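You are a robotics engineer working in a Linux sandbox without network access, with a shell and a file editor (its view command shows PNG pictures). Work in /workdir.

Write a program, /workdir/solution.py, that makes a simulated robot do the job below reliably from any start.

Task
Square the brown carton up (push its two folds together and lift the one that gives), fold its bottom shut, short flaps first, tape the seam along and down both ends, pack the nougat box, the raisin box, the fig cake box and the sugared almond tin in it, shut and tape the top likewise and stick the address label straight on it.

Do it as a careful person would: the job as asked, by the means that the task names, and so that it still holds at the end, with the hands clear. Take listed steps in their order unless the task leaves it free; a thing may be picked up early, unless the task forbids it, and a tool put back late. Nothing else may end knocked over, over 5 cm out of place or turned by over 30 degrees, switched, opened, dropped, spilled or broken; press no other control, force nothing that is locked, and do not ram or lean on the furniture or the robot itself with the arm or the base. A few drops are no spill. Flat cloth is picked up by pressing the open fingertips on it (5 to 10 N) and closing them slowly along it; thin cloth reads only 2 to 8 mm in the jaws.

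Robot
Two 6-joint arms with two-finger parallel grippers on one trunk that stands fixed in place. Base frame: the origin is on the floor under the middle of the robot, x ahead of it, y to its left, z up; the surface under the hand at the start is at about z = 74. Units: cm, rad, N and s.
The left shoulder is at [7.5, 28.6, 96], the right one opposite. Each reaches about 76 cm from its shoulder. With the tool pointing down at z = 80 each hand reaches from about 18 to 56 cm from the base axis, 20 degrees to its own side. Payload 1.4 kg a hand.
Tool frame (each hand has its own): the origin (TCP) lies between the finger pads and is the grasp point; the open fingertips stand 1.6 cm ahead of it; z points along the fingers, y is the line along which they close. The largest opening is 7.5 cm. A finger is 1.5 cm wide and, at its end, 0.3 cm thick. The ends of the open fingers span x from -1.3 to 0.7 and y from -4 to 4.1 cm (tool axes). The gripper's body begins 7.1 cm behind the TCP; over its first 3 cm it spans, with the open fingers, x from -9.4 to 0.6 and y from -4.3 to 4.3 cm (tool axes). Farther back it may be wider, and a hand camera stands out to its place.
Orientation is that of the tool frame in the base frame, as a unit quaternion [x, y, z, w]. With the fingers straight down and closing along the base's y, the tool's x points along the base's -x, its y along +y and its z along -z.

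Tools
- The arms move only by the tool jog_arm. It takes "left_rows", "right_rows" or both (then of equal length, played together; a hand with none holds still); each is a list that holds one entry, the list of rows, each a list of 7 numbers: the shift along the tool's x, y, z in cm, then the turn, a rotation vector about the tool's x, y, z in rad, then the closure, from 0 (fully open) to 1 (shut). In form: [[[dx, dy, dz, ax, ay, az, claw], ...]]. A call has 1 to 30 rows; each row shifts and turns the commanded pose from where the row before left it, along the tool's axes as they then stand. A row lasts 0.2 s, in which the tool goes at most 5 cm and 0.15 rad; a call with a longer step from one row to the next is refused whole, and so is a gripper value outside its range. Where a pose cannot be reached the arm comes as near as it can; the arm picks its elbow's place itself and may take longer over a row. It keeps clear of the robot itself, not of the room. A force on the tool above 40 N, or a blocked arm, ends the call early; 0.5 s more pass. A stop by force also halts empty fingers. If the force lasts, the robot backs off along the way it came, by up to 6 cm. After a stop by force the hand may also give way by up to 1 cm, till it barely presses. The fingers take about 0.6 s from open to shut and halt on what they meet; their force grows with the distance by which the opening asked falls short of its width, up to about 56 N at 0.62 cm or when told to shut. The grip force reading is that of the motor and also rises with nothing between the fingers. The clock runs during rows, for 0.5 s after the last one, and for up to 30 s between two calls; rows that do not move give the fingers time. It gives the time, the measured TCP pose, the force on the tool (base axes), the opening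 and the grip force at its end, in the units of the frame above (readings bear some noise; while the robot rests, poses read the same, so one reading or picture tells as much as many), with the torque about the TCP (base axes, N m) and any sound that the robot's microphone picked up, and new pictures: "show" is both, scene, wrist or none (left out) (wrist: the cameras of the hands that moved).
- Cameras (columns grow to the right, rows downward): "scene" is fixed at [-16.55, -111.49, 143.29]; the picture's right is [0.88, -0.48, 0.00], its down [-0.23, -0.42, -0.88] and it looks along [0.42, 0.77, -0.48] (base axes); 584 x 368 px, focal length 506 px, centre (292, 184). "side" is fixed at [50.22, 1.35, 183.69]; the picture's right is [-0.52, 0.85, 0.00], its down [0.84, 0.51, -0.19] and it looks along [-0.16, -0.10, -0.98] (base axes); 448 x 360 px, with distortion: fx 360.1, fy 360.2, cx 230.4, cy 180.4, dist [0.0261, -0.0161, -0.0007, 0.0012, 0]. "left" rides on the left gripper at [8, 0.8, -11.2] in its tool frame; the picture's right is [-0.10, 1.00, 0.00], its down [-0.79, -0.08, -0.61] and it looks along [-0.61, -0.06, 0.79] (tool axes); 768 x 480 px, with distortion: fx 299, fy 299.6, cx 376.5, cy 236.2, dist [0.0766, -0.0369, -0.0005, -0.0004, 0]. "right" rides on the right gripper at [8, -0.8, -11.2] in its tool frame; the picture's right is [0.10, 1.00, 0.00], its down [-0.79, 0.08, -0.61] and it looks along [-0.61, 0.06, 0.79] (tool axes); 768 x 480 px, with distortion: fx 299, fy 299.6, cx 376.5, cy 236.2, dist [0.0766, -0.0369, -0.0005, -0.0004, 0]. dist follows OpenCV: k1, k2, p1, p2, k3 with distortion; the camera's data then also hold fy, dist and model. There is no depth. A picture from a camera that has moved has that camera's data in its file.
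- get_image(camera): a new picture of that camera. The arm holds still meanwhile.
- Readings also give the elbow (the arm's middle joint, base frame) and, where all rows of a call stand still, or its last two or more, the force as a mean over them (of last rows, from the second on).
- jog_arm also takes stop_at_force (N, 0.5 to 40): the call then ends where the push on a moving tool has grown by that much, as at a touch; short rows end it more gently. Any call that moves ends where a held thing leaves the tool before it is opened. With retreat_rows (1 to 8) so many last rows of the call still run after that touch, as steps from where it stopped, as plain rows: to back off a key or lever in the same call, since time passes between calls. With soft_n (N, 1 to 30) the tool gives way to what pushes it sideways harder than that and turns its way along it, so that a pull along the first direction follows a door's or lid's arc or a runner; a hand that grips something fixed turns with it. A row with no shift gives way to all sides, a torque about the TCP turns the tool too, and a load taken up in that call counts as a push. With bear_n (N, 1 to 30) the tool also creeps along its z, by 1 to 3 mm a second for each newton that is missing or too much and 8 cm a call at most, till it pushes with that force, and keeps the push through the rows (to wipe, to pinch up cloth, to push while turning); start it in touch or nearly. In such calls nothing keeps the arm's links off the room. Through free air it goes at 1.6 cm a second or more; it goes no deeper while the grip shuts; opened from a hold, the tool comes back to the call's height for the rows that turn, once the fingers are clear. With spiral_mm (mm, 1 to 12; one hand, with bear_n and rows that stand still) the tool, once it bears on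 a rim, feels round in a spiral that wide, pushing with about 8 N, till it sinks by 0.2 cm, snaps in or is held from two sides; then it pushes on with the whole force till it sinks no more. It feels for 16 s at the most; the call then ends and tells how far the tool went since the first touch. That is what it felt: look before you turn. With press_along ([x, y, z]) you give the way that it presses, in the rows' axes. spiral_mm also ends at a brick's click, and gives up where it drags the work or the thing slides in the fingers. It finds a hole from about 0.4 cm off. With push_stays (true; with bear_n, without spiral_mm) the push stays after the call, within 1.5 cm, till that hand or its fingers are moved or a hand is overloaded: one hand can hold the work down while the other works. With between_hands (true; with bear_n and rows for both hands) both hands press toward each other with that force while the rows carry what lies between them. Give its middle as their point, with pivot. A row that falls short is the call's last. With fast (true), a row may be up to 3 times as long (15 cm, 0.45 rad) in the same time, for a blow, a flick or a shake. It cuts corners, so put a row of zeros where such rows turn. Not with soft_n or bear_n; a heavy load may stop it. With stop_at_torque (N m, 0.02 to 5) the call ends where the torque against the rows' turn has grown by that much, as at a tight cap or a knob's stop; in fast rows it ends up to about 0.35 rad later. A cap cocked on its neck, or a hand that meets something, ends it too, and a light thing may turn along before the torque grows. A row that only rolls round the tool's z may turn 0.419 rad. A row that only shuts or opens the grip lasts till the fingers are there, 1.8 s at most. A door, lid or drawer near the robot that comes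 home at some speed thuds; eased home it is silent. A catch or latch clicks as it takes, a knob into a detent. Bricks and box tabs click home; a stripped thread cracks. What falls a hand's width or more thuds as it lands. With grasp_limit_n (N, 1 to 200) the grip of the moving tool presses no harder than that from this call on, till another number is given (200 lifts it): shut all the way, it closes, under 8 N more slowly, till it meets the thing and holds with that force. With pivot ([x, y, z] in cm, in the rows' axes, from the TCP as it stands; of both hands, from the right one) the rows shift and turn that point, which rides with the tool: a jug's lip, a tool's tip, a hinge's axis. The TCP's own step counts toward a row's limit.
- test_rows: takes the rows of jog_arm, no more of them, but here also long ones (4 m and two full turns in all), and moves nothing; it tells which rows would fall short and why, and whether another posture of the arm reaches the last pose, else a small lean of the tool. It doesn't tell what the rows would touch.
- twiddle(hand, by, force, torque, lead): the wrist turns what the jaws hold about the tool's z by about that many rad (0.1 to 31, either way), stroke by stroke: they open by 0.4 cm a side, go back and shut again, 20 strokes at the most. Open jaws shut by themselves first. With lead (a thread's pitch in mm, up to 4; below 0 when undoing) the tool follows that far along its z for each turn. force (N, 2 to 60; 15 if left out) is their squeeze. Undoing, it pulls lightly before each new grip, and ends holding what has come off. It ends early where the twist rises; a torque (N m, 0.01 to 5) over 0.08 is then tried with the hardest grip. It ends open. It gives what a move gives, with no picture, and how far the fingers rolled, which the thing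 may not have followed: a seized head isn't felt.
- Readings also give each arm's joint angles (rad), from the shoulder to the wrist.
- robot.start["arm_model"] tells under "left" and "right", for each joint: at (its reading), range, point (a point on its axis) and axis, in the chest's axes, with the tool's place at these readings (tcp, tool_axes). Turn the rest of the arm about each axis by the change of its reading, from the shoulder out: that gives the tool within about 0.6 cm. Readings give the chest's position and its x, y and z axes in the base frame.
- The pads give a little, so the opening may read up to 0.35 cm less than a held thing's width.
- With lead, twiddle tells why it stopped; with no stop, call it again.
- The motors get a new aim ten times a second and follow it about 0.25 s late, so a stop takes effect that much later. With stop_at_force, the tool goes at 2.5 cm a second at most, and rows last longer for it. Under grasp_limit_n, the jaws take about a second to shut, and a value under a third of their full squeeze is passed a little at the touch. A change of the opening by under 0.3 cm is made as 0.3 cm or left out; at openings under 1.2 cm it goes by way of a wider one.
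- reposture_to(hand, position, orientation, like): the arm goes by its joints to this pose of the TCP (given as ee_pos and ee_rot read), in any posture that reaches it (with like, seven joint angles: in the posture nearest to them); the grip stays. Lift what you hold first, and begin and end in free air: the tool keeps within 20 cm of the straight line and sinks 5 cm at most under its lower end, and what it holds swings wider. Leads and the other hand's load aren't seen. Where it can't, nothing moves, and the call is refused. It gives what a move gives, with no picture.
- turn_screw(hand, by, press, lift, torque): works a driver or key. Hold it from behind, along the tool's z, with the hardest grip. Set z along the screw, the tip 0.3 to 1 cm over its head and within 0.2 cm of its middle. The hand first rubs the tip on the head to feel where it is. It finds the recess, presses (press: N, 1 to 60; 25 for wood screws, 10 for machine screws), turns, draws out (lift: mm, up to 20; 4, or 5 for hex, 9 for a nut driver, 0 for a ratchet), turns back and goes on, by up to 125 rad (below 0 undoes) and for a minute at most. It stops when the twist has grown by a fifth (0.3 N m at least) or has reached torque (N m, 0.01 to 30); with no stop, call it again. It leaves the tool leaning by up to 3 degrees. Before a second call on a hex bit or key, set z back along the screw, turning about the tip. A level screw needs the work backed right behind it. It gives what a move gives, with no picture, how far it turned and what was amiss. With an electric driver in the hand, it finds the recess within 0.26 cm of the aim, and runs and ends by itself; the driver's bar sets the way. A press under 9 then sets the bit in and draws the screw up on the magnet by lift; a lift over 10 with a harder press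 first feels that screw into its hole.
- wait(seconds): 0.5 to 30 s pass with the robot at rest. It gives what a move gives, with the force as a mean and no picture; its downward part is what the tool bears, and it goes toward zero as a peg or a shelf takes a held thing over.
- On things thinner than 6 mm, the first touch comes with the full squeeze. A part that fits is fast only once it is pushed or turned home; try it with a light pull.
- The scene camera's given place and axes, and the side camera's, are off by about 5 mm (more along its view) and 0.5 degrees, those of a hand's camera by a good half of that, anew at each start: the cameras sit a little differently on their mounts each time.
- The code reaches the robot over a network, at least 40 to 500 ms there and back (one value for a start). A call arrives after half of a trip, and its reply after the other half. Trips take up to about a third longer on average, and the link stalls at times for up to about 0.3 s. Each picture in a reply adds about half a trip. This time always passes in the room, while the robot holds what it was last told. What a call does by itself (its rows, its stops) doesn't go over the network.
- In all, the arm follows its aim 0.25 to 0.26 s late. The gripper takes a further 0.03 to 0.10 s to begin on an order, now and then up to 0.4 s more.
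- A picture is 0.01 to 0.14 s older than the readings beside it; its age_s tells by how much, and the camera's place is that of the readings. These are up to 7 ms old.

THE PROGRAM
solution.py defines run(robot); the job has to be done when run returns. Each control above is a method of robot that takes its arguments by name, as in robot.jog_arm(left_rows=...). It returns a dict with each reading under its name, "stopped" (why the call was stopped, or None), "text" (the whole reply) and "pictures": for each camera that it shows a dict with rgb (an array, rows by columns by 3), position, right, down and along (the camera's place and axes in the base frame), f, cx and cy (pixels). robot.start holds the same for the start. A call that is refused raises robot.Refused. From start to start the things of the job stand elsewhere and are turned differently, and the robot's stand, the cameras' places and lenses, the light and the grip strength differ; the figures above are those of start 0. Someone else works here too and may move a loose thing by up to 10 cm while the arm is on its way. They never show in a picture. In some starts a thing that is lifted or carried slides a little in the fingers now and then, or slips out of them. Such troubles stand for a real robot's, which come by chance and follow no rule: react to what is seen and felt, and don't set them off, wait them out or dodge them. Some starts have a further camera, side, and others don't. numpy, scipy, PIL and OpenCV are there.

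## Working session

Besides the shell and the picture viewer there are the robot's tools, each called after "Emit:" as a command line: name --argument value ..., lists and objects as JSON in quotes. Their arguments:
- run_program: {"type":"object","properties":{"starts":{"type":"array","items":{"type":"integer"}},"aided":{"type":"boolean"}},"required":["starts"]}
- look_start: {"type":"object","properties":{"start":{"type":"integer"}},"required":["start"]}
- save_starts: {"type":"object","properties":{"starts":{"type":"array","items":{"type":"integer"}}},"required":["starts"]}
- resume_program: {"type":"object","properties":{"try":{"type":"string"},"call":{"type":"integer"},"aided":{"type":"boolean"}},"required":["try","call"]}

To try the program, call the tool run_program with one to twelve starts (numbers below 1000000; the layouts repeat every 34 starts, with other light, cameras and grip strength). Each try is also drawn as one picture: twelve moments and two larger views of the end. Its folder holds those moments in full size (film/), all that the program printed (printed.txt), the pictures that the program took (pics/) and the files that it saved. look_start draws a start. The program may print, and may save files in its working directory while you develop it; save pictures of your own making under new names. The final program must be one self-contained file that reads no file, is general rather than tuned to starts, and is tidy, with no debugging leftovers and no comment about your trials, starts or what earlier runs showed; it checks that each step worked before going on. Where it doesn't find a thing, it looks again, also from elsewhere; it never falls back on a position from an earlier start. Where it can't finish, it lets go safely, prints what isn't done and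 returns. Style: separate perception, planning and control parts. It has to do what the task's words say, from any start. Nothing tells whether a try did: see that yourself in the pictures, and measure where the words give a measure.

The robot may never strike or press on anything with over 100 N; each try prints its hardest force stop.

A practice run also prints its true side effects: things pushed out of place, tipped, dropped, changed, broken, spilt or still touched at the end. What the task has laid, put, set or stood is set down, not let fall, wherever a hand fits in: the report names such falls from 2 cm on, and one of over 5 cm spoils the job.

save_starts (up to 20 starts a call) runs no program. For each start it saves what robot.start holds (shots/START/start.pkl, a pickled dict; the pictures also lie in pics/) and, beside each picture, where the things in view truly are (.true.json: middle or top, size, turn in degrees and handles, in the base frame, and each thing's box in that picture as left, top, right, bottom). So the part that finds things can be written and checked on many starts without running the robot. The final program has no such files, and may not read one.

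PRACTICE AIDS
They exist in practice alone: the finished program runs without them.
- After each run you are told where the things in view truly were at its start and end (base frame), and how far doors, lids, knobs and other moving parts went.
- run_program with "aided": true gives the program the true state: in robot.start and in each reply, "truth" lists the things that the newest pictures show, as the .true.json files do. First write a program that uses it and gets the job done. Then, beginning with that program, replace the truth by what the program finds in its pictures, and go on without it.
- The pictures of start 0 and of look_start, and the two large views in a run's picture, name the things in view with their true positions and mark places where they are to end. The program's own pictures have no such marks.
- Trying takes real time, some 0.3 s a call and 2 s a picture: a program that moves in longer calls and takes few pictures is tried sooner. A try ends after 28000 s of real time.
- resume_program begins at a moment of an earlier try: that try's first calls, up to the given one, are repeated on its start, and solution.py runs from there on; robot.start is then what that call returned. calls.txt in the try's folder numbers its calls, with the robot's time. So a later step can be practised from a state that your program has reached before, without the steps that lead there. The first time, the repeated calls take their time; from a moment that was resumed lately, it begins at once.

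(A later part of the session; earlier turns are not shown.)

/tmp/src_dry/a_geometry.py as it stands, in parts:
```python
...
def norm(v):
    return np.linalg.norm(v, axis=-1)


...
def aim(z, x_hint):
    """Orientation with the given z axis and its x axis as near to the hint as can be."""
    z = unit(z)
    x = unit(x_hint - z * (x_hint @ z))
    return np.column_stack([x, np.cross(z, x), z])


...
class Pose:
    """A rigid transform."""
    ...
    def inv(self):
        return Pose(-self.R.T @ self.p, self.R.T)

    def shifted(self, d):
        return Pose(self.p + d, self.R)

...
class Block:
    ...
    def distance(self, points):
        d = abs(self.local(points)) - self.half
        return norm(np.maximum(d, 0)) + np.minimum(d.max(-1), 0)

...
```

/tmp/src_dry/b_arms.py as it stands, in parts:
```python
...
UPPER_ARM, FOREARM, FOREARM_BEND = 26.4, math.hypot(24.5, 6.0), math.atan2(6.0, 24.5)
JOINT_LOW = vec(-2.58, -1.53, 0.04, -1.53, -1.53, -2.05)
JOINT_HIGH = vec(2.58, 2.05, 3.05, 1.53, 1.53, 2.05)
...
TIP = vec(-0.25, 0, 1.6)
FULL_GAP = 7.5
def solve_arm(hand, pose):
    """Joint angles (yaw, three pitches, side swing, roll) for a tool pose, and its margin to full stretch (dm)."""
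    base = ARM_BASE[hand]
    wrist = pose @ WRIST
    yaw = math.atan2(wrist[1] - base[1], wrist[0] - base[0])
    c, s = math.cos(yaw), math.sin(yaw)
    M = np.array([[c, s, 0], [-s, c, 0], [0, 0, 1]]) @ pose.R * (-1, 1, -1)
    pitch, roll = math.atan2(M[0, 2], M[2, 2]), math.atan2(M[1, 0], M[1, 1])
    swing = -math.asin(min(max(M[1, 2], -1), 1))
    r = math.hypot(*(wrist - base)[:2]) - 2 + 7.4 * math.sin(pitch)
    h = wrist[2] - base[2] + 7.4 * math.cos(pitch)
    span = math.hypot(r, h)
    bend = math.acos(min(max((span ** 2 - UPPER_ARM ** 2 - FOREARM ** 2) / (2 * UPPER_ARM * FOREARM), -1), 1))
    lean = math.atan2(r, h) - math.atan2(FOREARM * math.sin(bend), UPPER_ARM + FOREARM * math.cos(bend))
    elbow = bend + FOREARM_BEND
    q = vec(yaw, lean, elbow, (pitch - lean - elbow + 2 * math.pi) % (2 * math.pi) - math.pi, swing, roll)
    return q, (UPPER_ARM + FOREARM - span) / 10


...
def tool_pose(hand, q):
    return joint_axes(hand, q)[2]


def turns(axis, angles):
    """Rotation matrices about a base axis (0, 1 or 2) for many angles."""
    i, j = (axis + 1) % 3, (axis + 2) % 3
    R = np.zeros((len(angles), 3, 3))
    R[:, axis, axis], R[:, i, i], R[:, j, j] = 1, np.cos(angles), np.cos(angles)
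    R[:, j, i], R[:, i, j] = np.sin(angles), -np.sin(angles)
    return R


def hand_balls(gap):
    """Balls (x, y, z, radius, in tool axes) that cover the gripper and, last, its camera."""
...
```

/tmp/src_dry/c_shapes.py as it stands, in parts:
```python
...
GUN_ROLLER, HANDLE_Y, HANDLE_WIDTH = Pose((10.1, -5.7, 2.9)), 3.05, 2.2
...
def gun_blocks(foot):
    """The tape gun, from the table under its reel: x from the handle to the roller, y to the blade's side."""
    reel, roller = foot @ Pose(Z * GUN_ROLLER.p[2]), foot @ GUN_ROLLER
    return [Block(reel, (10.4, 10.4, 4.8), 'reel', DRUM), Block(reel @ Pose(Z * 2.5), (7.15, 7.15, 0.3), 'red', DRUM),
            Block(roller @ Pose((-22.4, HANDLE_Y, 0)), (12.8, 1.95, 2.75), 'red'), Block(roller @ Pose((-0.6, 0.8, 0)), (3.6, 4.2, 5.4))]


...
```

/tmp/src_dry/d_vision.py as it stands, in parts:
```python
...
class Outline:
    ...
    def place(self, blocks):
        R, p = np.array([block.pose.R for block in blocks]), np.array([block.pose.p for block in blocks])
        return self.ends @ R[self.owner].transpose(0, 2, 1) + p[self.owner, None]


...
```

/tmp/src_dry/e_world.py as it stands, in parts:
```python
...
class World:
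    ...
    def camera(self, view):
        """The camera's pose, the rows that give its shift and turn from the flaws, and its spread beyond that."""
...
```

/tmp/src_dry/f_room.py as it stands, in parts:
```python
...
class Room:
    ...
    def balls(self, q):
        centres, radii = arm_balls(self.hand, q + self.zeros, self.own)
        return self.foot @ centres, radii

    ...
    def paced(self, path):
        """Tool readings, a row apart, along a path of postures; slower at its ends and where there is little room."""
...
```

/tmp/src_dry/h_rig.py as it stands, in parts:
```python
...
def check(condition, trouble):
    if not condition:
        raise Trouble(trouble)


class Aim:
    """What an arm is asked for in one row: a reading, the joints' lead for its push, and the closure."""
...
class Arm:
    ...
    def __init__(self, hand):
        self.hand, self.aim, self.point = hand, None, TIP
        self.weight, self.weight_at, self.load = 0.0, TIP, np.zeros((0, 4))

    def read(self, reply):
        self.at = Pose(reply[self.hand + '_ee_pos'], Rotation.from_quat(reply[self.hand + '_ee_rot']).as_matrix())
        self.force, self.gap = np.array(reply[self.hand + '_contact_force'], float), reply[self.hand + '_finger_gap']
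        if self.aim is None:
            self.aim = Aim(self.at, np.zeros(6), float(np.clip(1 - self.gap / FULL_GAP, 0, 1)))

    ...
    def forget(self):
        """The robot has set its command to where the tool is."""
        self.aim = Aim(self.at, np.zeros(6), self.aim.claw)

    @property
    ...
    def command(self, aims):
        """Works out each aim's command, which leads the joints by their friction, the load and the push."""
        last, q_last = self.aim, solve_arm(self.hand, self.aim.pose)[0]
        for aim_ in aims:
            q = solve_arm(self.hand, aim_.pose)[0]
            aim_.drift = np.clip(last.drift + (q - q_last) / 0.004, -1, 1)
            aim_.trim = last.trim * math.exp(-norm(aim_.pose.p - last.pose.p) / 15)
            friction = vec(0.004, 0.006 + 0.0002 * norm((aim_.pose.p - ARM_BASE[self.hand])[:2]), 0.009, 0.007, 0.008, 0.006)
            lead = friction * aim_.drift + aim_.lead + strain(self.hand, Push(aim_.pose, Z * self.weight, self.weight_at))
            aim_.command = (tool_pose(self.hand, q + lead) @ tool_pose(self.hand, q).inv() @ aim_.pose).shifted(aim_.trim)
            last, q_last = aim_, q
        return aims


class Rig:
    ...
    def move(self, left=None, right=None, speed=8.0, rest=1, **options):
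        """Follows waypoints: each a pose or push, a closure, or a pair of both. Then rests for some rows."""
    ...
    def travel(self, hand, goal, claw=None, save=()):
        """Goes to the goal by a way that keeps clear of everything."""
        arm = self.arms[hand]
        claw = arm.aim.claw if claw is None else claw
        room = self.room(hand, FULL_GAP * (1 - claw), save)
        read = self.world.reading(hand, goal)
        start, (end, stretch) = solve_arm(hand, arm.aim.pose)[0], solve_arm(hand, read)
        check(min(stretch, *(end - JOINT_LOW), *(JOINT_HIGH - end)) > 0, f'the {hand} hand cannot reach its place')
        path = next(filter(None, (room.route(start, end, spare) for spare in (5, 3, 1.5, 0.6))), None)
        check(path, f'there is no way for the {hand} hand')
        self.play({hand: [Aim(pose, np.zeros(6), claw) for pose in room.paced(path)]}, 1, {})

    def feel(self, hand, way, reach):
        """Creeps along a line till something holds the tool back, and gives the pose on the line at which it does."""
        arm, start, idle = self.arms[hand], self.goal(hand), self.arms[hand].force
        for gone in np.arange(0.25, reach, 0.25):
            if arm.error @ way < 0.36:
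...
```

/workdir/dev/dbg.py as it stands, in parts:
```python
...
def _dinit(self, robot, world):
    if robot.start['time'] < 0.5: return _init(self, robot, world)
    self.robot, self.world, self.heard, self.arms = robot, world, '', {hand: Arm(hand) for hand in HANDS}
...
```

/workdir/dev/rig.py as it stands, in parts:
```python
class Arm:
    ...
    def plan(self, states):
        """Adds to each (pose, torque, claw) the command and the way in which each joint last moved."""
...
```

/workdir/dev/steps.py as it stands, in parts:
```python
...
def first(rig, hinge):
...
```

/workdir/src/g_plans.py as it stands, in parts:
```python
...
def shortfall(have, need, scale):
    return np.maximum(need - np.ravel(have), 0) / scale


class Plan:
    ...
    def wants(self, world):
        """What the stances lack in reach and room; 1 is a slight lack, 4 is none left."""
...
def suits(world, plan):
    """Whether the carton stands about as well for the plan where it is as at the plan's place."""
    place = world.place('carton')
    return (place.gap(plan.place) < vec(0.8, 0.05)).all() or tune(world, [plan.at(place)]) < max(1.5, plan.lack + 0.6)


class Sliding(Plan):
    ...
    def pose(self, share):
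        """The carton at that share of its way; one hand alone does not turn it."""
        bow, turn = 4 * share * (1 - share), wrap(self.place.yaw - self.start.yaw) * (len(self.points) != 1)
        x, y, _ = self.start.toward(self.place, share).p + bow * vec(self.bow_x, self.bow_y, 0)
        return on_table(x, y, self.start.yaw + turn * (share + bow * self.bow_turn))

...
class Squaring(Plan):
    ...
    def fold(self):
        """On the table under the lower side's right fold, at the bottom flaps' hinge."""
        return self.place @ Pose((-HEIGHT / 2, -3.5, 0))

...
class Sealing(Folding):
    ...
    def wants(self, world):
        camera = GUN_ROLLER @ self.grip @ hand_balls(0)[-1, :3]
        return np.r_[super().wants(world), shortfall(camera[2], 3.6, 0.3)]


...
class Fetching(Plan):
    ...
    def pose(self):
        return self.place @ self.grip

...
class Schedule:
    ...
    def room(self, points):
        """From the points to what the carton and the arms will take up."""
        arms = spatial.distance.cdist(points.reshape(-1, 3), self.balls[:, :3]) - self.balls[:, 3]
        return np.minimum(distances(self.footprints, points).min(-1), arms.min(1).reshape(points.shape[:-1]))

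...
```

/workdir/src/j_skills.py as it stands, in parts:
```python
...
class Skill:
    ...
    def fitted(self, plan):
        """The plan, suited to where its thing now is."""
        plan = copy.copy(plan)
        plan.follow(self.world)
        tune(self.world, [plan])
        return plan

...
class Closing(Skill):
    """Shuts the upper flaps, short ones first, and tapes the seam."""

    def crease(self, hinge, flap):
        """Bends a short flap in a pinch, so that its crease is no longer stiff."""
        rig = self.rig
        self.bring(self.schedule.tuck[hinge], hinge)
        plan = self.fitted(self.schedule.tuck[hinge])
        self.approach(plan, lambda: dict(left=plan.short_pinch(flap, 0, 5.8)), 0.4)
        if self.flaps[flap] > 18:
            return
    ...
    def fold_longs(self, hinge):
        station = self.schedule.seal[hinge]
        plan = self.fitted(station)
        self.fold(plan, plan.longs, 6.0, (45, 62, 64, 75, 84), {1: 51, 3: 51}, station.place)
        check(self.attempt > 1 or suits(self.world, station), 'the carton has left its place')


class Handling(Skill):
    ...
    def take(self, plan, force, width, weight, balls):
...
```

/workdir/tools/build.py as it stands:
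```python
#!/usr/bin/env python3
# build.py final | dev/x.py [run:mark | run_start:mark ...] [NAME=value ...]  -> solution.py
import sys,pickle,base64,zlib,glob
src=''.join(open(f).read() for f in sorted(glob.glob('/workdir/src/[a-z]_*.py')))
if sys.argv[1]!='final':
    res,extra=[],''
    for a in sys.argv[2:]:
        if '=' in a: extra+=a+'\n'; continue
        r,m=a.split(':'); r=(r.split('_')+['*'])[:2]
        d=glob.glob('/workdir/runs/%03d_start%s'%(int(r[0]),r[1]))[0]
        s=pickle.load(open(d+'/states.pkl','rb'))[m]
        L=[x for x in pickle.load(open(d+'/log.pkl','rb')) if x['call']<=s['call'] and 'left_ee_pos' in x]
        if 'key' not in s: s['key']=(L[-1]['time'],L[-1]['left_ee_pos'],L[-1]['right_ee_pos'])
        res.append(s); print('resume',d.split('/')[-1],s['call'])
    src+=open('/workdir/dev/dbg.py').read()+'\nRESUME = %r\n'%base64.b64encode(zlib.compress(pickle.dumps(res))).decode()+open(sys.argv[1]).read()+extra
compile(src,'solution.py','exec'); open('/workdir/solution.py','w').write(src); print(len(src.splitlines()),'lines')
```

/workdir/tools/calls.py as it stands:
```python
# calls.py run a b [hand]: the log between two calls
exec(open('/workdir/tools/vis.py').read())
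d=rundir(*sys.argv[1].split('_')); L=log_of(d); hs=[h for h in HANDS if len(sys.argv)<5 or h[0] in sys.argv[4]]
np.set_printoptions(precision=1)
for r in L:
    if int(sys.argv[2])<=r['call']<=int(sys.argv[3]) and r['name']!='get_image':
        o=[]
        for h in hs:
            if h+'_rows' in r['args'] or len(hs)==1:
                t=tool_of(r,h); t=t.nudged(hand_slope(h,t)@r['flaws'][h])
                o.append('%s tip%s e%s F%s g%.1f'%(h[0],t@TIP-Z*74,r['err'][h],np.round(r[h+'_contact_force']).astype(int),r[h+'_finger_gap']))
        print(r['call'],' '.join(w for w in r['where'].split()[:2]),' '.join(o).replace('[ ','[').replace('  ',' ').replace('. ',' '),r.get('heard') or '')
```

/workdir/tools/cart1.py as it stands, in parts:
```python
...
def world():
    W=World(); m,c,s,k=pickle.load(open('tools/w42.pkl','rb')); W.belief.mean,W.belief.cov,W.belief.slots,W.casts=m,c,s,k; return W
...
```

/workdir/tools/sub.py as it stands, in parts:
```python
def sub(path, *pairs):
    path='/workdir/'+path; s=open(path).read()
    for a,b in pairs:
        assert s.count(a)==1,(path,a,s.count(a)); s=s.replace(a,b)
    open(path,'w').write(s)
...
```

```bash
cd /workdir; python3 - <<'E'
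exec(open('tools/sub.py').read())
sub('src/b_arms.py',
('''    bend = math.acos(min(max((span ** 2 - UPPER_ARM ** 2 - FOREARM ** 2) / (2 * UPPER_ARM * FOREARM), -1), 1))''',
 '''    bend = math.acos(min(max((span ** 2 - UPPER_ARM ** 2 - FOREARM ** 2) / (2 * UPPER_ARM * FOREARM), -1), 0.997))'''),
('''def turns(axis, angles):''','''def within_reach(hand, pose):
    """The pose itself, or one near it that the joints can take."""
    q, stretch = solve_arm(hand, pose)
    kept = np.clip(q, JOINT_LOW + 0.005, JOINT_HIGH - 0.005)
    return pose if stretch > 0.004 and (kept == q).all() else tool_pose(hand, kept)


def turns(axis, angles):'''))
sub('src/h_rig.py',
("self.hand, self.aim, self.point = hand, None, TIP","self.hand, self.aim, self.point, self.unsure = hand, None, TIP, False"),
('''        """The robot has set its command to where the tool is."""
        self.aim = Aim(self.at, np.zeros(6), self.aim.claw)
''','''        """The robot has set its command to about where the tool is."""
        self.aim, self.unsure = Aim(self.at, np.zeros(6), self.aim.claw), True

    def rebase(self):
        """In free air: takes the robot's command to be the one that holds the tool where it is."""
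        lead = self.aim.command.shifted(-self.aim.trim) @ self.aim.pose.inv()
        self.aim.pose, self.aim.command, self.aim.trim = self.at, lead @ self.at, np.zeros(3)
'''),
('''            aim_.command = (tool_pose(self.hand, q + lead) @ tool_pose(self.hand, q).inv() @ aim_.pose).shifted(aim_.trim)
''','''            led = tool_pose(self.hand, q + lead) @ tool_pose(self.hand, q).inv() @ aim_.pose
            aim_.command = within_reach(self.hand, led.shifted(aim_.trim))
'''),
('''        arm = self.arms[hand]
        claw = arm.aim.claw if claw is None else claw
''','''        arm = self.arms[hand]
        if arm.unsure:
            arm.rebase()
        claw = arm.aim.claw if claw is None else claw
'''),
('''for pose in room.paced(path)]}, 1, {})
''','''for pose in room.paced(path)]}, 1, {})
        if arm.unsure or 2 < norm(arm.error) < 5:
            arm.rebase()
            arm.unsure = False
            self.move(**{hand: goal})
'''))
sub('src/g_plans.py',
('''        camera = GUN_ROLLER @ self.grip @ hand_balls(0)[-1, :3]
        return np.r_[super().wants(world), shortfall(camera[2], 3.6, 0.3)]''',
'''        balls = hand_balls(FULL_GAP)
        centres = GUN_ROLLER @ self.grip @ balls[:, :3]
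        off_reel = (gun_blocks(Pose())[0].distance(centres) - balls[:, 3]).min() if not self.held else 1
        return np.r_[super().wants(world), shortfall(centres[-1, 2], 3.6, 0.3), shortfall(off_reel, 0.3, 0.15)]'''))
sub('src/j_skills.py',
('''        plan = self.fitted(station)
        self.fold(plan, plan.longs, 6.0, (45, 62, 64, 75, 84), {1: 51, 3: 51}, station.place)
        check(self.attempt > 1 or suits(self.world, station), 'the carton has left its place')''',
'''        plan, aimed = self.fitted(station), station.place.shifted(-self.missed * (self.attempt > 0))
        self.fold(plan, plan.longs, 6.0, (45, 62, 64, 75, 84), {1: 51, 3: 51}, aimed)
        self.missed = np.clip(self.world.place('carton').p - aimed.p, -1.5, 1.5)
        check(self.attempt > 1 or suits(self.world, station), 'the carton has left its place')'''),
('''    """Shuts the upper flaps, short ones first, and tapes the seam."""
''','''    """Shuts the upper flaps, short ones first."""
    missed = np.zeros(3)
'''))
E
sed -i 's/_init(self, robot, world)$/_init(self, robot, world)/' dev/dbg.py; cat tools/legs.py; ls runs/112_start43/fit*.pkl | sed 's/.*fit//;s/.pkl//' | tr '\n' ' '; python3 tools/tape.py 112 358 422 | cut -c1-150 | head -70
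```

```text
# legs.py run call.. : the carton's faces, rectified (12 px a cm), from the pictures of these fits
__name__='x'
exec(open('/workdir/tools/refit.py').read())
d=rundir(*sys.argv[1].split('_')); ims=[]
for call in map(int,sys.argv[2:]):
    W,name,guesses,views=refit(d,call); f=W.update(views,name,guesses); B=W.blocks_of('carton')
    for i in (0,6):
        wall=B[i]; best=None
        for v in views:
            cam=W.camera(v)[0]; n=wall.pose.R[:,0]; c=unit(cam.p-wall.pose.p)@n
            u,w=np.meshgrid(np.arange(-96,96)/12,np.arange(66,-66,-1)/12); P=wall.pose@np.stack([0*u+0.18,u,w],-1); uv=v.project(P.reshape(-1,3),cam)
            s=c*v.inside(uv).mean()*(1-v.hidden(uv,norm(P.reshape(-1,3)-cam.p)).mean())/norm(cam.p-wall.pose.p)
            if c>0.1 and s>1e-4 and (best is None or s>best[0]): best=s,cv2.remap(v.rgb[:,:,::-1].copy(),uv.reshape(*u.shape,2).astype(np.float32),None,cv2.INTER_CUBIC)
        if best:
            im=cv2.resize(best[1],None,fx=1.6,fy=1.6)
            for z in range(-5,6): cv2.line(im,(0,int((66+12*z)*1.6)),(14 if z%5 else 40,int((66+12*z)*1.6)),(255,255,255))
            ims.append(text(im,'%d w%d'%(call,i)))
sheet(ims,4)
026 047 070 084 090 141 157 165 185 190 205 222 241 246 272 277 297 303 321 326 341 358 377 388 409 422 436 452 459 482 487 502 517 535 550 568 580 594 609 625 638 655 674 679 706 711 730 736 756 761 778 801 811 832 845 857 876 895 359 approach c[42.7 -10.4] y1 tip-0.1 roller[14.6 -0.7 2.7] fl[51 50.] gun[-0.2 0.4 0 ] s36 F[1 0 -4] l24.0 
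360 approach c[42.7 -10.4] y1 tip-0.1 roller[14.5 -0.6 2.9] fl[51 50.] gun[-0.1 0.4 0 ] s36 F[1 1 -4] l24.1 
361 approach c[42.7 -10.4] y1 tip-0.1 roller[14.5 -0.5 2.9] fl[51 50.] gun[-0.1 0.4 0 ] s36 F[2 -1 -3] l24.2 
362 tape c[42.7 -10.4] y1 tip-0.1 roller[14.5 -0.4 2.9] fl[57 56.] gun[-0.2 0.4 0.1] s36 F[2 0 -3] l20.8 
363 tape c[42.7 -10.3] y1 tip-0.1 roller[14.5 -0.5 2.9] fl[80 73.] gun[-0.2 0.4 0.1] s36 F[2 -1 -3] l18.5 
364 tape c[42.7 -10.3] y1 tip-0.2 roller[14.4 -0.5 2.9] fl[81 76.] gun[-0.2 0.4 0.1] s36 F[2 -1 -3] l18.4 
365 tape c[42.7 -10.3] y1 tip-0.2 roller[14.4 -0.6 2.9] fl[90 88.] gun[-0.2 0.4 0.1] s36 F[1 1 -3] l17.3 
366 y_far_leg c[42.7 -10.3] y1 tip-0.1 roller[14.2 -0.6 0.8] fl[90 88.] gun[-0.3 0.6 0.2] s28 F[-2 0 -5] l17.2 
367 y_far_leg c[42.7 -10.3] y1 tip-0.1 roller[14.2 -0.5 -4.6] fl[90 88.] gun[-0.2 0.7 0.1] s18 F[-2 1 -5] l17.2 
368 lay_leg c[42.7 -10.3] y1 tip-0.1 roller[13.5 -0.2 -5.3] fl[90 88.] gun[-0.2 0.5 -0.1] s9 F[-6 1 -5] l17.2 
369 lay_leg c[42.6 -10.3] y1 tip-0.1 roller[12.4 0 -5.4] fl[90 88.] gun[0  0.2 -0.1] s9 F[7 0 -4] l17.2 
370 lay_leg c[42.6 -10.3] y1 tip-0.1 roller[12.4 -0.1 -5.3] fl[90 88.] gun[0.1 0.2 -0.1] s10 F[7 0 -4] l17.2 
371 lay_leg c[42.6 -10.2] y1 tip-0.0 roller[12.3 -0.5 -3.4] fl[90 88.] gun[0.1 0.2 -0.1] s13 F[6 0 -4] l17.2 rip
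372 lay_leg c[42.5 -10.2] y1 tip0.5 roller[12.4 -0.6 -1.6] fl[90 88.] gun[-0  0.2 -0.1] s20 F[6 0 -4] l17.2 rip
373 y_far_leg c[42.6 -10.2] y1 tip-0.1 roller[12.6 -0.7 0.3] fl[90 88.] gun[-0.1 0.2 -0.1] s28 F[3 -1 -4] l17.2 
378 y_far_leg c[42.6 -10.2] y1 tip-0.1 roller[12.4 0.1 1.3] fl[90 88.] gun[-0.1 0.2 -0.1] s32 F[2 0 -4] l17.3 
379 y_far_leg c[42.6 -10.2] y1 tip-0.2 roller[10.8 0.1 2.1] fl[90 88.] gun[-0.1 0.2 -0.1] s34 F[2 -1 -4] l17.3 
380 y_far_leg c[42.6 -10.2] y1 tip-0.2 roller[10.7 0.1 2.1] fl[90 88.] gun[-0.1 0.2 -0 ] s34 F[2 -1 -4] l17.3 
381 lay_seam c[42.6 -10.2] y1 tip-0.1 roller[10.4 0.1 1.6] fl[90 90.] gun[-0.2 0.2 0.1] s32 F[0 0 1] l17.2 rip
382 lay_seam c[42.6 -10.2] y1 tip-0.1 roller[7.8 0 1.6] fl[90 90.] gun[-0.1 0.1 0.2] s28 F[1 0 2] l17.2 rip
383 lay_seam c[42.6 -10.2] y1 tip-0.1 roller[3.9 -0.1 1.7] fl[90 90.] gun[-0  0.3 0 ] s23 F[2 -1 3] l17.2 rip
384 _far_half c[42.6 -10.2] y1 tip-0.1 roller[3.9 -0.1 1.7] fl[90 90.] gun[0 0.3 0 ] s23 F[2 0 3] l21.6 
389 lay_seam c[42.6 -10.2] y1 tip-0.1 roller[-2 -0.2 1.6] fl[90 90.] gun[-0.1 0.3 -0 ] s32 F[1 -2 5] l21.5 rip, rip
390 lay_seam c[42.6 -10.2] y1 tip-0.1 roller[-6.6 -0.3 1.6] fl[90 90.] gun[-0.1 0.2 -0 ] s42 F[1 0 3] l21.5 rip, rip
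391 lay_seam c[42.6 -10.2] y1 tip-0.1 roller[-10.3 -0.1  1.6] fl[90 90.] gun[-0.1 0.2 -0 ] s45 F[1 1 2] l21.5 rip
392 near_half c[42.6 -10.2] y1 tip-0.1 roller[-10.9 -0.2  1.8] fl[90 90.] gun[-0  0.2 -0.3] s45 F[0 0 -4] l21.5 
393 near_half c[42.6 -10.2] y1 tip-0.1 roller[-13.6 -0.3  0.7] fl[90 90.] gun[-0.1 0.2 -0.2] s43 F[0 0 -4] l21.5 
394 near_half c[42.6 -10.2] y1 tip-0.1 roller[-13.8 -0.3 -1.4] fl[90 90.] gun[0  0.2 -0.3] s43 F[0 -1 -3] l21.5 
395 near_half c[42.6 -10.2] y1 tip-0.1 roller[-13.2 -0.3 -2 ] fl[90 90.] gun[-0.1 0.3 -0.2] s43 F[0 0 -4] l21.5 
396 push_on c[43 -10.2] y1 tip-0.2 roller[-12.8 -0.2 -1.9] fl[90 90.] gun[-0.1 0.2 -0.2] s44 F[-1 1 -3] l21.5 
397 push_on c[44.4 -10.1] y2 tip-0.1 roller[-12.9  0  -1.9] fl[90 90.] gun[-0.1 0.3 -0.2] s46 F[0 0 -3] l21.5 
398 push_on c[46.1 -10.1] y3 tip-0.1 roller[-12.8 -0.1 -2.1] fl[90 90.] gun[-0.1 0.4 -0.2] s49 F[-1 0 -3] l21.5 
399 push_on c[47.6 -10 ] y3 tip-0.2 roller[-13  0.1 -2 ] fl[90 90.] gun[0  0.5 -0.3] s51 F[-1 0 -2] l21.5 
400 push_on c[49.2 -9.9] y3 tip-0.2 roller[-13  -0.1 -2.2] fl[90 90.] gun[-0  0.4 -0.3] s53 F[0 0 -4] l21.5 
401 push_on c[50.6 -9.9] y3 tip-0.1 roller[-13  -0  -2.6] fl[90 90.] gun[0  0.4 -0.2] s55 F[-1 0 -3] l21.5 
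402 _near_leg c[50.7 -9.9] y3 tip-0.0 roller[-13.1 -0  -2.6] fl[90 90.] gun[0  0.5 -0.2] s55 F[0 0 -3] l21.4 
403 _near_leg c[50.6 -9.9] y3 tip-0.1 roller[-13.1 -0  -2.6] fl[90 90.] gun[0  0.5 -0.2] s55 F[-1 0 -2] l19.2 
404 _near_leg c[50.6 -9.9] y3 tip-0.1 roller[-13.1 -0  -2.6] fl[90 90.] gun[0  0.4 -0.2] s55 F[0 0 -4] l19.1 
405 _near_leg c[50.6 -9.9] y3 tip-0.1 roller[-13.1 -0  -2.6] fl[90 90.] gun[0  0.4 -0.2] s55 F[-1 1 -3] l19.1 
406 _near_leg c[50.6 -10.1] y3 tip-0.1 roller[-13  0.1 -2.6] fl[90 90.] gun[0  0.4 -0.2] s55 F[0 1 -4] l17.1 
410 lay_leg c[50.6 -10.1] y3 tip-0.1 roller[-13.6 -0.2 -1.8] fl[90 90.] gun[0  0.4 -0.2] s55 F[1 0 -6] l17.1 
411 lay_leg c[50.7 -10.1] y3 tip-0.1 roller[-12.8 -0.4 -2.3] fl[90 90.] gun[-0.1 0.5 -0.3] s55 F[-7 2 -6] l17.1 rip
412 lay_leg c[50.9 -10 ] y4 tip-0.2 roller[-12.8 -0.3 -2.2] fl[90 90.] gun[-0.1 0.5 -0.3] s55 F[-7 -1 -5] l17.1 
413 lay_leg c[50.9 -10 ] y4 tip-0.1 roller[-12.7 -0.1 -3.5] fl[90 90.] gun[-0.2 0.4 -0.2] s55 F[-6 -1 -3] l17.1 rip
414 lay_leg c[50.9 -10 ] y4 tip-0.2 roller[-12.7 -0  -5.4] fl[90 90.] gun[-0.1 0.5 -0.2] s55 F[-6 0 -3] l17.1 
415 _near_leg c[50.9 -10 ] y4 tip-0.2 roller[-12.7  0.1 -5.4] fl[90 90.] gun[-0.1 0.4 -0.3] s44 F[-5 0 -5] l17.1 
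416 _near_leg c[50.9 -10 ] y4 tip-0.2 roller[-12.8 -0  -5.1] fl[90 90.] gun[-0.1 0.5 -0.3] s37 F[-6 0 -3] l17.1 snap
417 _near_leg c[50.9 -10 ] y4 tip-0.2 roller[-16.3 -0  -5.2] fl[90 90.] gun[0.1 0.3 -0.3] s36 F[2 -1 -4] l17.1 
418 _near_leg c[50.9 -10 ] y4 tip-0.2 roller[-16.6  0.2  2 ] fl[90 90.] gun[0  0.3 -0.2] s35 F[0 0 -5] l17.1 
419 _near_leg c[51 -9.9] y4 tip0.1 roller[-16.7  0.1  2.2] fl[90 90.] gun[0  0.3 -0.3] s35 F[1 0 -4] l28.2 
```

```bash
cd /workdir; python3 tools/legs.py 112 436 459 487 517 609 655 679 736 845 857 876 895; (timeout 200 python3 tools/dry.py "[24]" > /tmp/d24.txt 2>&1 &) ; timeout 200 python3 tools/dry.py "[23]"; sleep 5; cat /tmp/d24.txt; python3 tools/build.py dev/x_job.py STOP=None PATIENCE=5
```

```text
23 sim 1157 calls 476 pics 207 cpu 61 fig(31,31) rai(31,22) sug(40,31) slidelr1.0 draw2/8!0 bring bring | take336 l thing:0.1
24 sim 1168 calls 487 pics 210 cpu 55 fig(41,36) sug(50,33) slidelr1.0 draw6/24!0 bring nou(55,20) fig(40,32) draw6/24!0 | take336 l thing:-0.6
2920 lines
```

View /workdir/view/a.png

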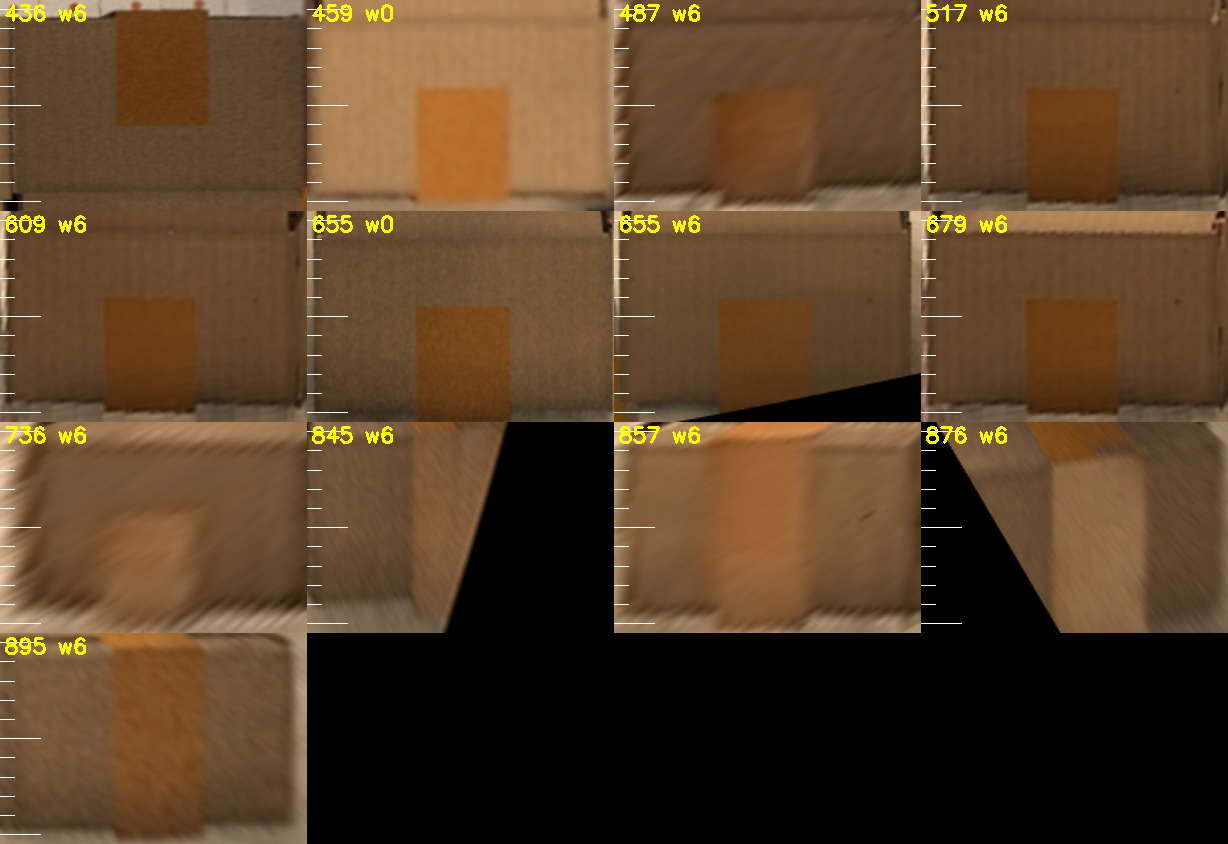

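Emit:
run_program --starts '[57]' --aided true

```text
start 57: the program ran to its end; ended at 638 s after 377 calls; force stops 0; side effects: none; picture: runs/114_start57/film.png
truly, at the start (base frame, cm): brown carton middle [53.8, -28.9, 74.2], turned -104.0 degrees; nougat box middle [54.0, 15.5, 75.2], turned -61.0 degrees; brown carton inside top [49.7, -27.9, 81.8], turned -104.0 degrees; raisin box middle [42.2, -0.5, 75.8], turned -93.0 degrees; fig cake box middle [32.5, -3.1, 75.5], turned 179.0 degrees; sugared almond tin middle [46.4, -10.0, 76.9], turned -80.0 degrees; address label middle [59.8, -3.6, 81.5], turned -68.0 degrees; brown carton front bottom flap middle [45.4, -26.9, 74.2], turned to 0.0 degrees (shut 90.0, open 0.0); brown carton left bottom flap middle [46.6, -23.5, 74.8], turned to 0.0 degrees (shut 90.0, open 0.0); brown carton back bottom flap middle [41.9, -41.4, 75.1], turned to 0.0 degrees (shut 90.0, open 0.0); brown carton right bottom flap middle [41.4, -44.9, 74.4], turned to -0.0 degrees (shut 90.0, open 0.0); brown carton left wall middle [54.6, -25.5, 74.8], turned to 2.0 degrees (shut 90.0, open 0.0); brown carton back wall middle [50.2, -43.5, 75.1], turned to 178.0 degrees (shut 90.0, open 0.0); brown carton right wall middle [49.4, -46.9, 74.4], turned to 2.0 degrees (shut 90.0, open 0.0); brown carton left top flap middle [62.6, -27.5, 74.8], turned to 0.0 degrees (shut 90.0, open 0.0); brown carton front top flap middle [62.2, -31.0, 74.2], turned to 0.0 degrees (shut 90.0, open 0.0)
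truly, at the end (base frame, cm): brown carton middle [34.2, 3.3, 74.2], turned -111.0 degrees; nougat box middle [54.0, 15.5, 75.2], turned -61.0 degrees; raisin box middle [31.9, 21.9, 75.8], turned 0.0 degrees; fig cake box middle [31.0, 30.9, 75.5], turned 180.0 degrees; sugared almond tin middle [39.8, 29.8, 76.9], turned -34.0 degrees; address label middle [59.8, -3.6, 81.5], turned -68.0 degrees; brown carton back bottom flap middle [25.5, 4.8, 89.5], turned to -0.5 degrees (shut 90.0, open 0.0); brown carton back wall middle [33.6, 1.7, 89.5], turned to 96.3 degrees (shut 90.0, open 0.0); brown carton left bottom flap middle [30.2, 15.8, 81.8], turned to 1.4 degrees (shut 90.0, open 0.0); brown carton left wall middle [37.9, 12.9, 81.8], turned to 83.7 degrees (shut 90.0, open 0.0); brown carton back top flap middle [41.7, -1.4, 89.5], turned to -0.7 degrees (shut 90.0, open 0.0); brown carton right top flap middle [37.6, -10.9, 81.8], turned to -0.1 degrees (shut 90.0, open 0.0); brown carton left top flap middle [45.3, 9.4, 81.8], turned to 9.1 degrees (shut 90.0, open 0.0); brown carton right wall middle [29.9, -7.9, 81.8], turned to 83.7 degrees (shut 90.0, open 0.0); brown carton right bottom flap middle [22.2, -5.0, 81.8], turned to -0.1 degrees (shut 90.0, open 0.0); brown carton front bottom flap middle [26.1, 6.4, 74.2], turned to 1.0 degrees (shut 90.0, open 0.0)
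truly, parts that move: brown carton front bottom flap turns from 90 (shut) to 0 (open) degrees: 0 at the start, -0.3 to 1 on the way, 1 at the end; brown carton left bottom flap turns from 90 (shut) to 0 (open) degrees: 0 at the start, -0.4 to 5 on the way, 1.4 at the end; brown carton back bottom flap turns from 90 (shut) to 0 (open) degrees: 0 at the start, -2 to 0 on the way, -0.5 at the end; brown carton right bottom flap turns from 90 (shut) to 0 (open) degrees: -0 at the start, -1.9 to 3.4 on the way, -0.1 at the end; brown carton left wall turns from 90 (shut) to 0 (open) degrees: 2 at the start, 2 to 135 on the way, 83.7 at the end; brown carton back wall turns from 90 (shut) to 0 (open) degrees: 178 at the start, 45 to 178 on the way, 96.3 at the end; brown carton right wall turns from 90 (shut) to 0 (open) degrees: 2 at the start, 2 to 95.7 on the way, 83.7 at the end; brown carton left top flap turns from 90 (shut) to 0 (open) degrees: 0 at the start, 0 to 18.3 on the way, 9.1 at the end
#165 TROUBLE the flat carton has not opened raise_wall:2279 square:2254 insist:2141 TRUE [48.5 -36.6 74.6] z-axis -38/-0 sh 88 T[nan 0 -0 0] B[-0 -1 1 -0]
#323 TROUBLE the carton does not stand roll_up:2320 upend:2295 insist:2141 TRUE [37.6 -1.5 88.3] z-axis -29/-47 sh 1 T[9 nan -0 nan] B[1 -1 -0 -0]
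#377 END 3 stand it bottom up Trouble('the carton is not to be seen') run:2913 insist:2146 seek:2096
```

View /workdir/runs/114_start57/film.png

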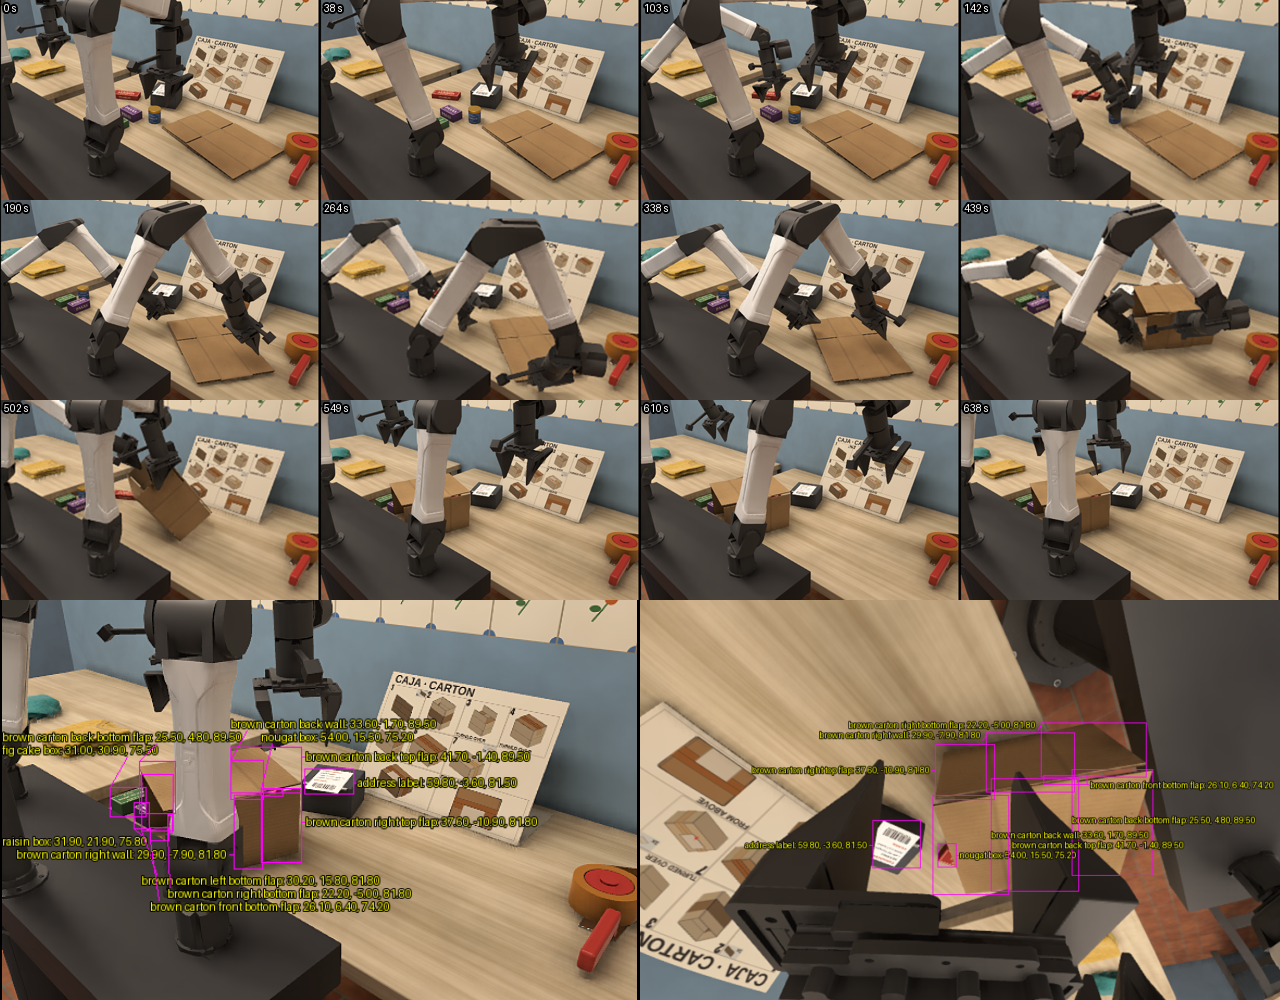

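```bash
cd /workdir; grep -v 'heard' runs/114_start57/trace.txt | sed -n '/mark 2 /,$p' | cut -c1-200; python3 tools/calls.py 114 296 323 | cut -c1-190
```

```text
#82 == mark 2 sim 162 real 234
#82 >> square the carton up
#88 see carton lrss [51.7 -36.6 -14.2] -> [51.7 -36.8 -14.3] 112 0.80 TRUE [52 -36.2 74.6] z-axis -14/1 sh 88 T[nan 0 -0 nan] B[0 nan -0 0] 0s
#103 see carton lrss [46.8 -36.2 -36 ] -> [47.6 -37 -35.8] 125 0.81 TRUE [48 -36.4 74.6] z-axis -36/0 sh 88 T[nan 0 -0 nan] B[0 0 -0 -0] 0s
#109 see carton lrss [47.6 -37 -35.8] -> [47.7 -36.9 -35.9] 139 0.80 TRUE [48 -36.4 74.6] z-axis -36/-0 sh 88 T[nan nan -0 nan] B[0 0 -0 -0] 0s
#162 see carton lrss [47.7 -36.9 -35.9 65 ] -> [48.2 -37 -37.9 88.1] 116 0.79 TRUE [48.5 -36.6 74.6] z-axis -38/-0 sh 88 T[nan 0 -0 0] B[-0 -1 1 -0] 0s
#165 TROUBLE the flat carton has not opened raise_wall:2279 square:2254 insist:2141 TRUE [48.5 -36.6 74.6] z-axis -38/-0 sh 88 T[nan 0 -0 0] B[-0 -1 1 -0]
#165 RETRY after None
#177 see carton lrss [48.2 -37 -37.9 88.1] -> [48.1 -37.1 -38.1] 184 0.83 TRUE [48.5 -36.6 74.7] z-axis -38/-0 sh 88 T[0 0 -0 0] B[-0 -1 1 -0] 1s
#183 see carton lrss [48.1 -37.1 -38.1] -> [48.1 -37.1 -38.1] 118 0.81 TRUE [48.4 -36.6 74.7] z-axis -38/-0 sh 88 T[nan 0 -0 nan] B[-0 -1 1 -0] 0s
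#198 see carton lrss [46.8 -36.2 -36 ] -> [48.1 -37 -38.2] 123 0.80 TRUE [48.4 -36.5 74.6] z-axis -38/0 sh 88 T[nan 0 -0 nan] B[0 -1 1 -0] 0s
#204 see carton lrss [48.1 -37 -38.2] -> [48 -37 -38.2] 94 0.85 TRUE [48.4 -36.5 74.6] z-axis -38/-0 sh 88 T[nan 0 -0 0] B[0 -1 1 -0] 0s
#218 see carton lrss [46.8 -36.2 -36 ] -> [47.7 -36.8 -38.1] 99 0.84 TRUE [48.1 -36.4 74.6] z-axis -38/-0 sh 88 T[nan 0 -0 0] B[0 -1 1 -0] 0s
#224 see carton lrss [47.7 -36.8 -38.1] -> [47.7 -36.8 -38.1] 137 0.80 TRUE [48.1 -36.4 74.6] z-axis -38/-0 sh 88 T[nan nan -0 nan] B[0 -1 1 -0] 0s
#276 see carton lrss [47.7 -36.8 -38.1 65 ] -> [49 -36.4 -39.6 77.2] 112 0.67 TRUE [49.5 -35.9 75.8] z-axis -39/-0 sh 79 T[0 0 -0 0] B[0 -1 1 -0] 0s
#291 see carton lrss [49 -36.4 -39.6 77.2] -> [49.5 -36.5 -40 2.1] 111 0.76 TRUE [54.5 -30.5 81.8] z-axis -39/-0 sh 1 T[nan nan -0 0] B[1 -1 1 -0] 1s
#292 == mark 3 sim 453 real 636
#292 >> stand it bottom up
#299 see carton lrss [49.5 -36.5 -40 2.1] -> [49.4 -36.5 -39.8 1.5] 239 0.77 TRUE [54.5 -30.5 81.9] z-axis -39/-0 sh 1 T[nan nan -0 nan] B[1 -1 1 -0] 0s
#323 see carton lrss [36.9 -0.1 68.3 0 0 0 0 0 ] -> NONE TRUE [37.6 -1.5 88.3] z-axis -29/-47 sh 1 T[9 nan -0 nan] B[1 -1 -0 -0] 5s
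#323 TROUBLE the carton does not stand roll_up:2320 upend:2295 insist:2141 TRUE [37.6 -1.5 88.3] z-axis -29/-47 sh 1 T[9 nan -0 nan] B[1 -1 -0 -0]
#323 RETRY after None
#335 see carton lrss [36.9 -0.1 68.3 0 0 0 0 0 ] -> NONE TRUE [33.9 2.5 81.8] z-axis -21/0 sh 6 T[9 -1 -0 nan] B[1 -0 -0 1] 8s
#341 see carton lrss [36.9 -0.1 68.3 0 0 0 0 0 ] -> NONE TRUE [33.9 2.5 81.8] z-axis -21/0 sh 6 T[9 -1 -0 nan] B[1 -0 -0 1] 8s
#347 see carton lrss [36.9 -0.1 68.3 0 0 0 0 0 ] -> NONE TRUE [33.9 2.5 81.8] z-axis -21/0 sh 6 T[9 -1 -0 1] B[1 -0 nan 1] 8s
#353 see carton lrss [36.9 -0.1 68.3 0 0 0 0 0 ] -> NONE TRUE [33.9 2.5 81.8] z-axis -21/0 sh 6 T[9 -1 -0 1] B[1 -0 nan 1] 8s
#359 see carton lrss [36.9 -0.1 68.3 0 0 0 0 0 ] -> NONE TRUE [33.9 2.5 81.8] z-axis -21/0 sh 6 T[9 -1 -0 1] B[1 -0 -0 1] 7s
#365 see carton lrss [36.9 -0.1 68.3 0 0 0 0 0 ] -> NONE TRUE [33.9 2.5 81.9] z-axis -21/0 sh 6 T[9 -1 -0 nan] B[1 -0 nan 1] 7s
#371 see carton lrss [36.9 -0.1 68.3 0 0 0 0 0 ] -> NONE TRUE [33.9 2.5 81.8] z-axis -21/0 sh 6 T[9 -1 -0 1] B[1 -0 -0 1] 7s
#377 see carton lrss [36.9 -0.1 68.3 0 0 0 0 0 ] -> NONE TRUE [33.9 2.5 81.8] z-axis -21/0 sh 6 T[9 -1 -0 nan] B[1 -0 -0 1] 8s
#377 END 3 stand it bottom up Trouble('the carton is not to be seen') run:2913 insist:2146 seek:2096
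#377 == mark end sim 637 real 949
300 approach:2199 roll_up:2308 l tip[51.4 -14  7 ] e[0.1 -0.2 0.2] F[0 1 0] g3.4 r tip[37.4 -31.2  7.5] e[-0.1 -0.2 -0 ] F[-1 -2 -2] g3.4 
301 approach:2199 roll_up:2308 l tip[51.4 -14.1  7 ] e[0.1 -0.1 0.2] F[0 0 1] g3.4 r tip[37.4 -31.4  7.6] e[-0.1 -0.1 -0.1] F[0 0 0] g3.4 
302 approach:2199 roll_up:2308 l tip[51.5 -14.2  7.1] e[0 -0  0.1] F[-1 0 0] g3.4 r tip[37.5 -31.4  7.7] e[-0.2 -0 -0.2] F[0 0 0] g3.4 
303 roll_up:2309 upend:2295 l tip[54.2 -16.5  6.6] e[0  0 -0.4] F[-2 0 1] g3.4 r tip[39.6 -33.7  6.1] e[0.3 0.1 0.1] F[-1 1 1] g3.4 
304 roll_up:2309 upend:2295 l tip[54.1 -16.4  6.1] e[0.1 -0  0.1] F[-2 2 2] g3.4 r tip[40.2 -33.5  6.3] e[-0.3 -0.1 -0.1] F[-1 0 0] g3.4 
305 roll_up:2309 upend:2295 r tip[40.2 -33.5  6.3] e[-0.3 -0.1 -0.1] F[0 0 0] g3.4 
306 pinch:2203 roll_up:2310 l tip[54.3 -16.3  6.2] e[-0.1 -0.1 0 ] F[-3 3 3] g0.3 r tip[40 -33.7  6.2] e[-0.1 0.1 -0 ] F[0 0 0] g0.3 
307 roll_up:2312 upend:2295 l tip[46.8 -3.1 20.8] e[0.3 0.4 0.6] F[2 -2 0] g0.3 r tip[35.1 -22.3 21.2] e[0.6 0.4 0.1] F[-2 -2 0] g0.3 
308 roll_up:2314 upend:2295 l tip[46.8 -3.1 20.9] e[0.3 0.4 0.4] F[0 0 -1] g3.0 
309 roll_up:2315 upend:2295 l tip[47.1 -2.5 21.2] e[-0 -0.2 0.1] F[1 -1 0] g3.0 
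310 roll_up:2315 upend:2295 l tip[47 -2.6 21.2] e[0.1 -0.1 0.1] F[1 -1 0] g3.0 
311 roll_up:2315 upend:2295 l tip[47 -2.6 21.3] e[0.1 -0  0.1] F[0 0 0] g3.0 
312 pinch:2203 roll_up:2316 l tip[46.8 -3.1 21.3] e[0.3 0.4 0 ] F[0 0 0] g0.3 
313 roll_up:2314 upend:2295 r tip[35.1 -22  21.3] e[0.5 0.1 0.1] F[0 0 0] g3.0 
314 roll_up:2315 upend:2295 r tip[35.6 -21.9 21.6] e[0.1 0 -0.2] F[2 2 1] g3.0 
315 roll_up:2315 upend:2295 r tip[35.7 -21.9 21.5] e[0  0 -0.1] F[0 1 1] g3.0 
316 pinch:2203 roll_up:2316 r tip[35.4 -22.3 21.5] e[0.2 0.4 -0.1] F[-1 -1 1] g0.3 
317 roll_up:2317 upend:2295 l tip[40.1 10.3 23.1] e[-0.3 0.5 -0.8] F[-2 0 2] g0.3 r tip[31.5 -10.4 22.7] e[0  0.4 -0.4] F[-1 0 1] g0.3 
318 roll_up:2318 upend:2295 l tip[40 10.6 22.8] e[-0.1 0.2 -0.5] F[0 0 1] g3.0 r tip[31.5 -10.1 22.5] e[0.1 0.1 -0.2] F[0 0 0] g3.0 
319 roll_up:2319 upend:2295 l tip[38.2 11.6 27 ] e[0 -0.1 0 ] F[0 0 -2] g3.0 r tip[30 -9.1 27.2] e[-0 -0.2 -0.3] F[0 -1 0] g3.0 
```

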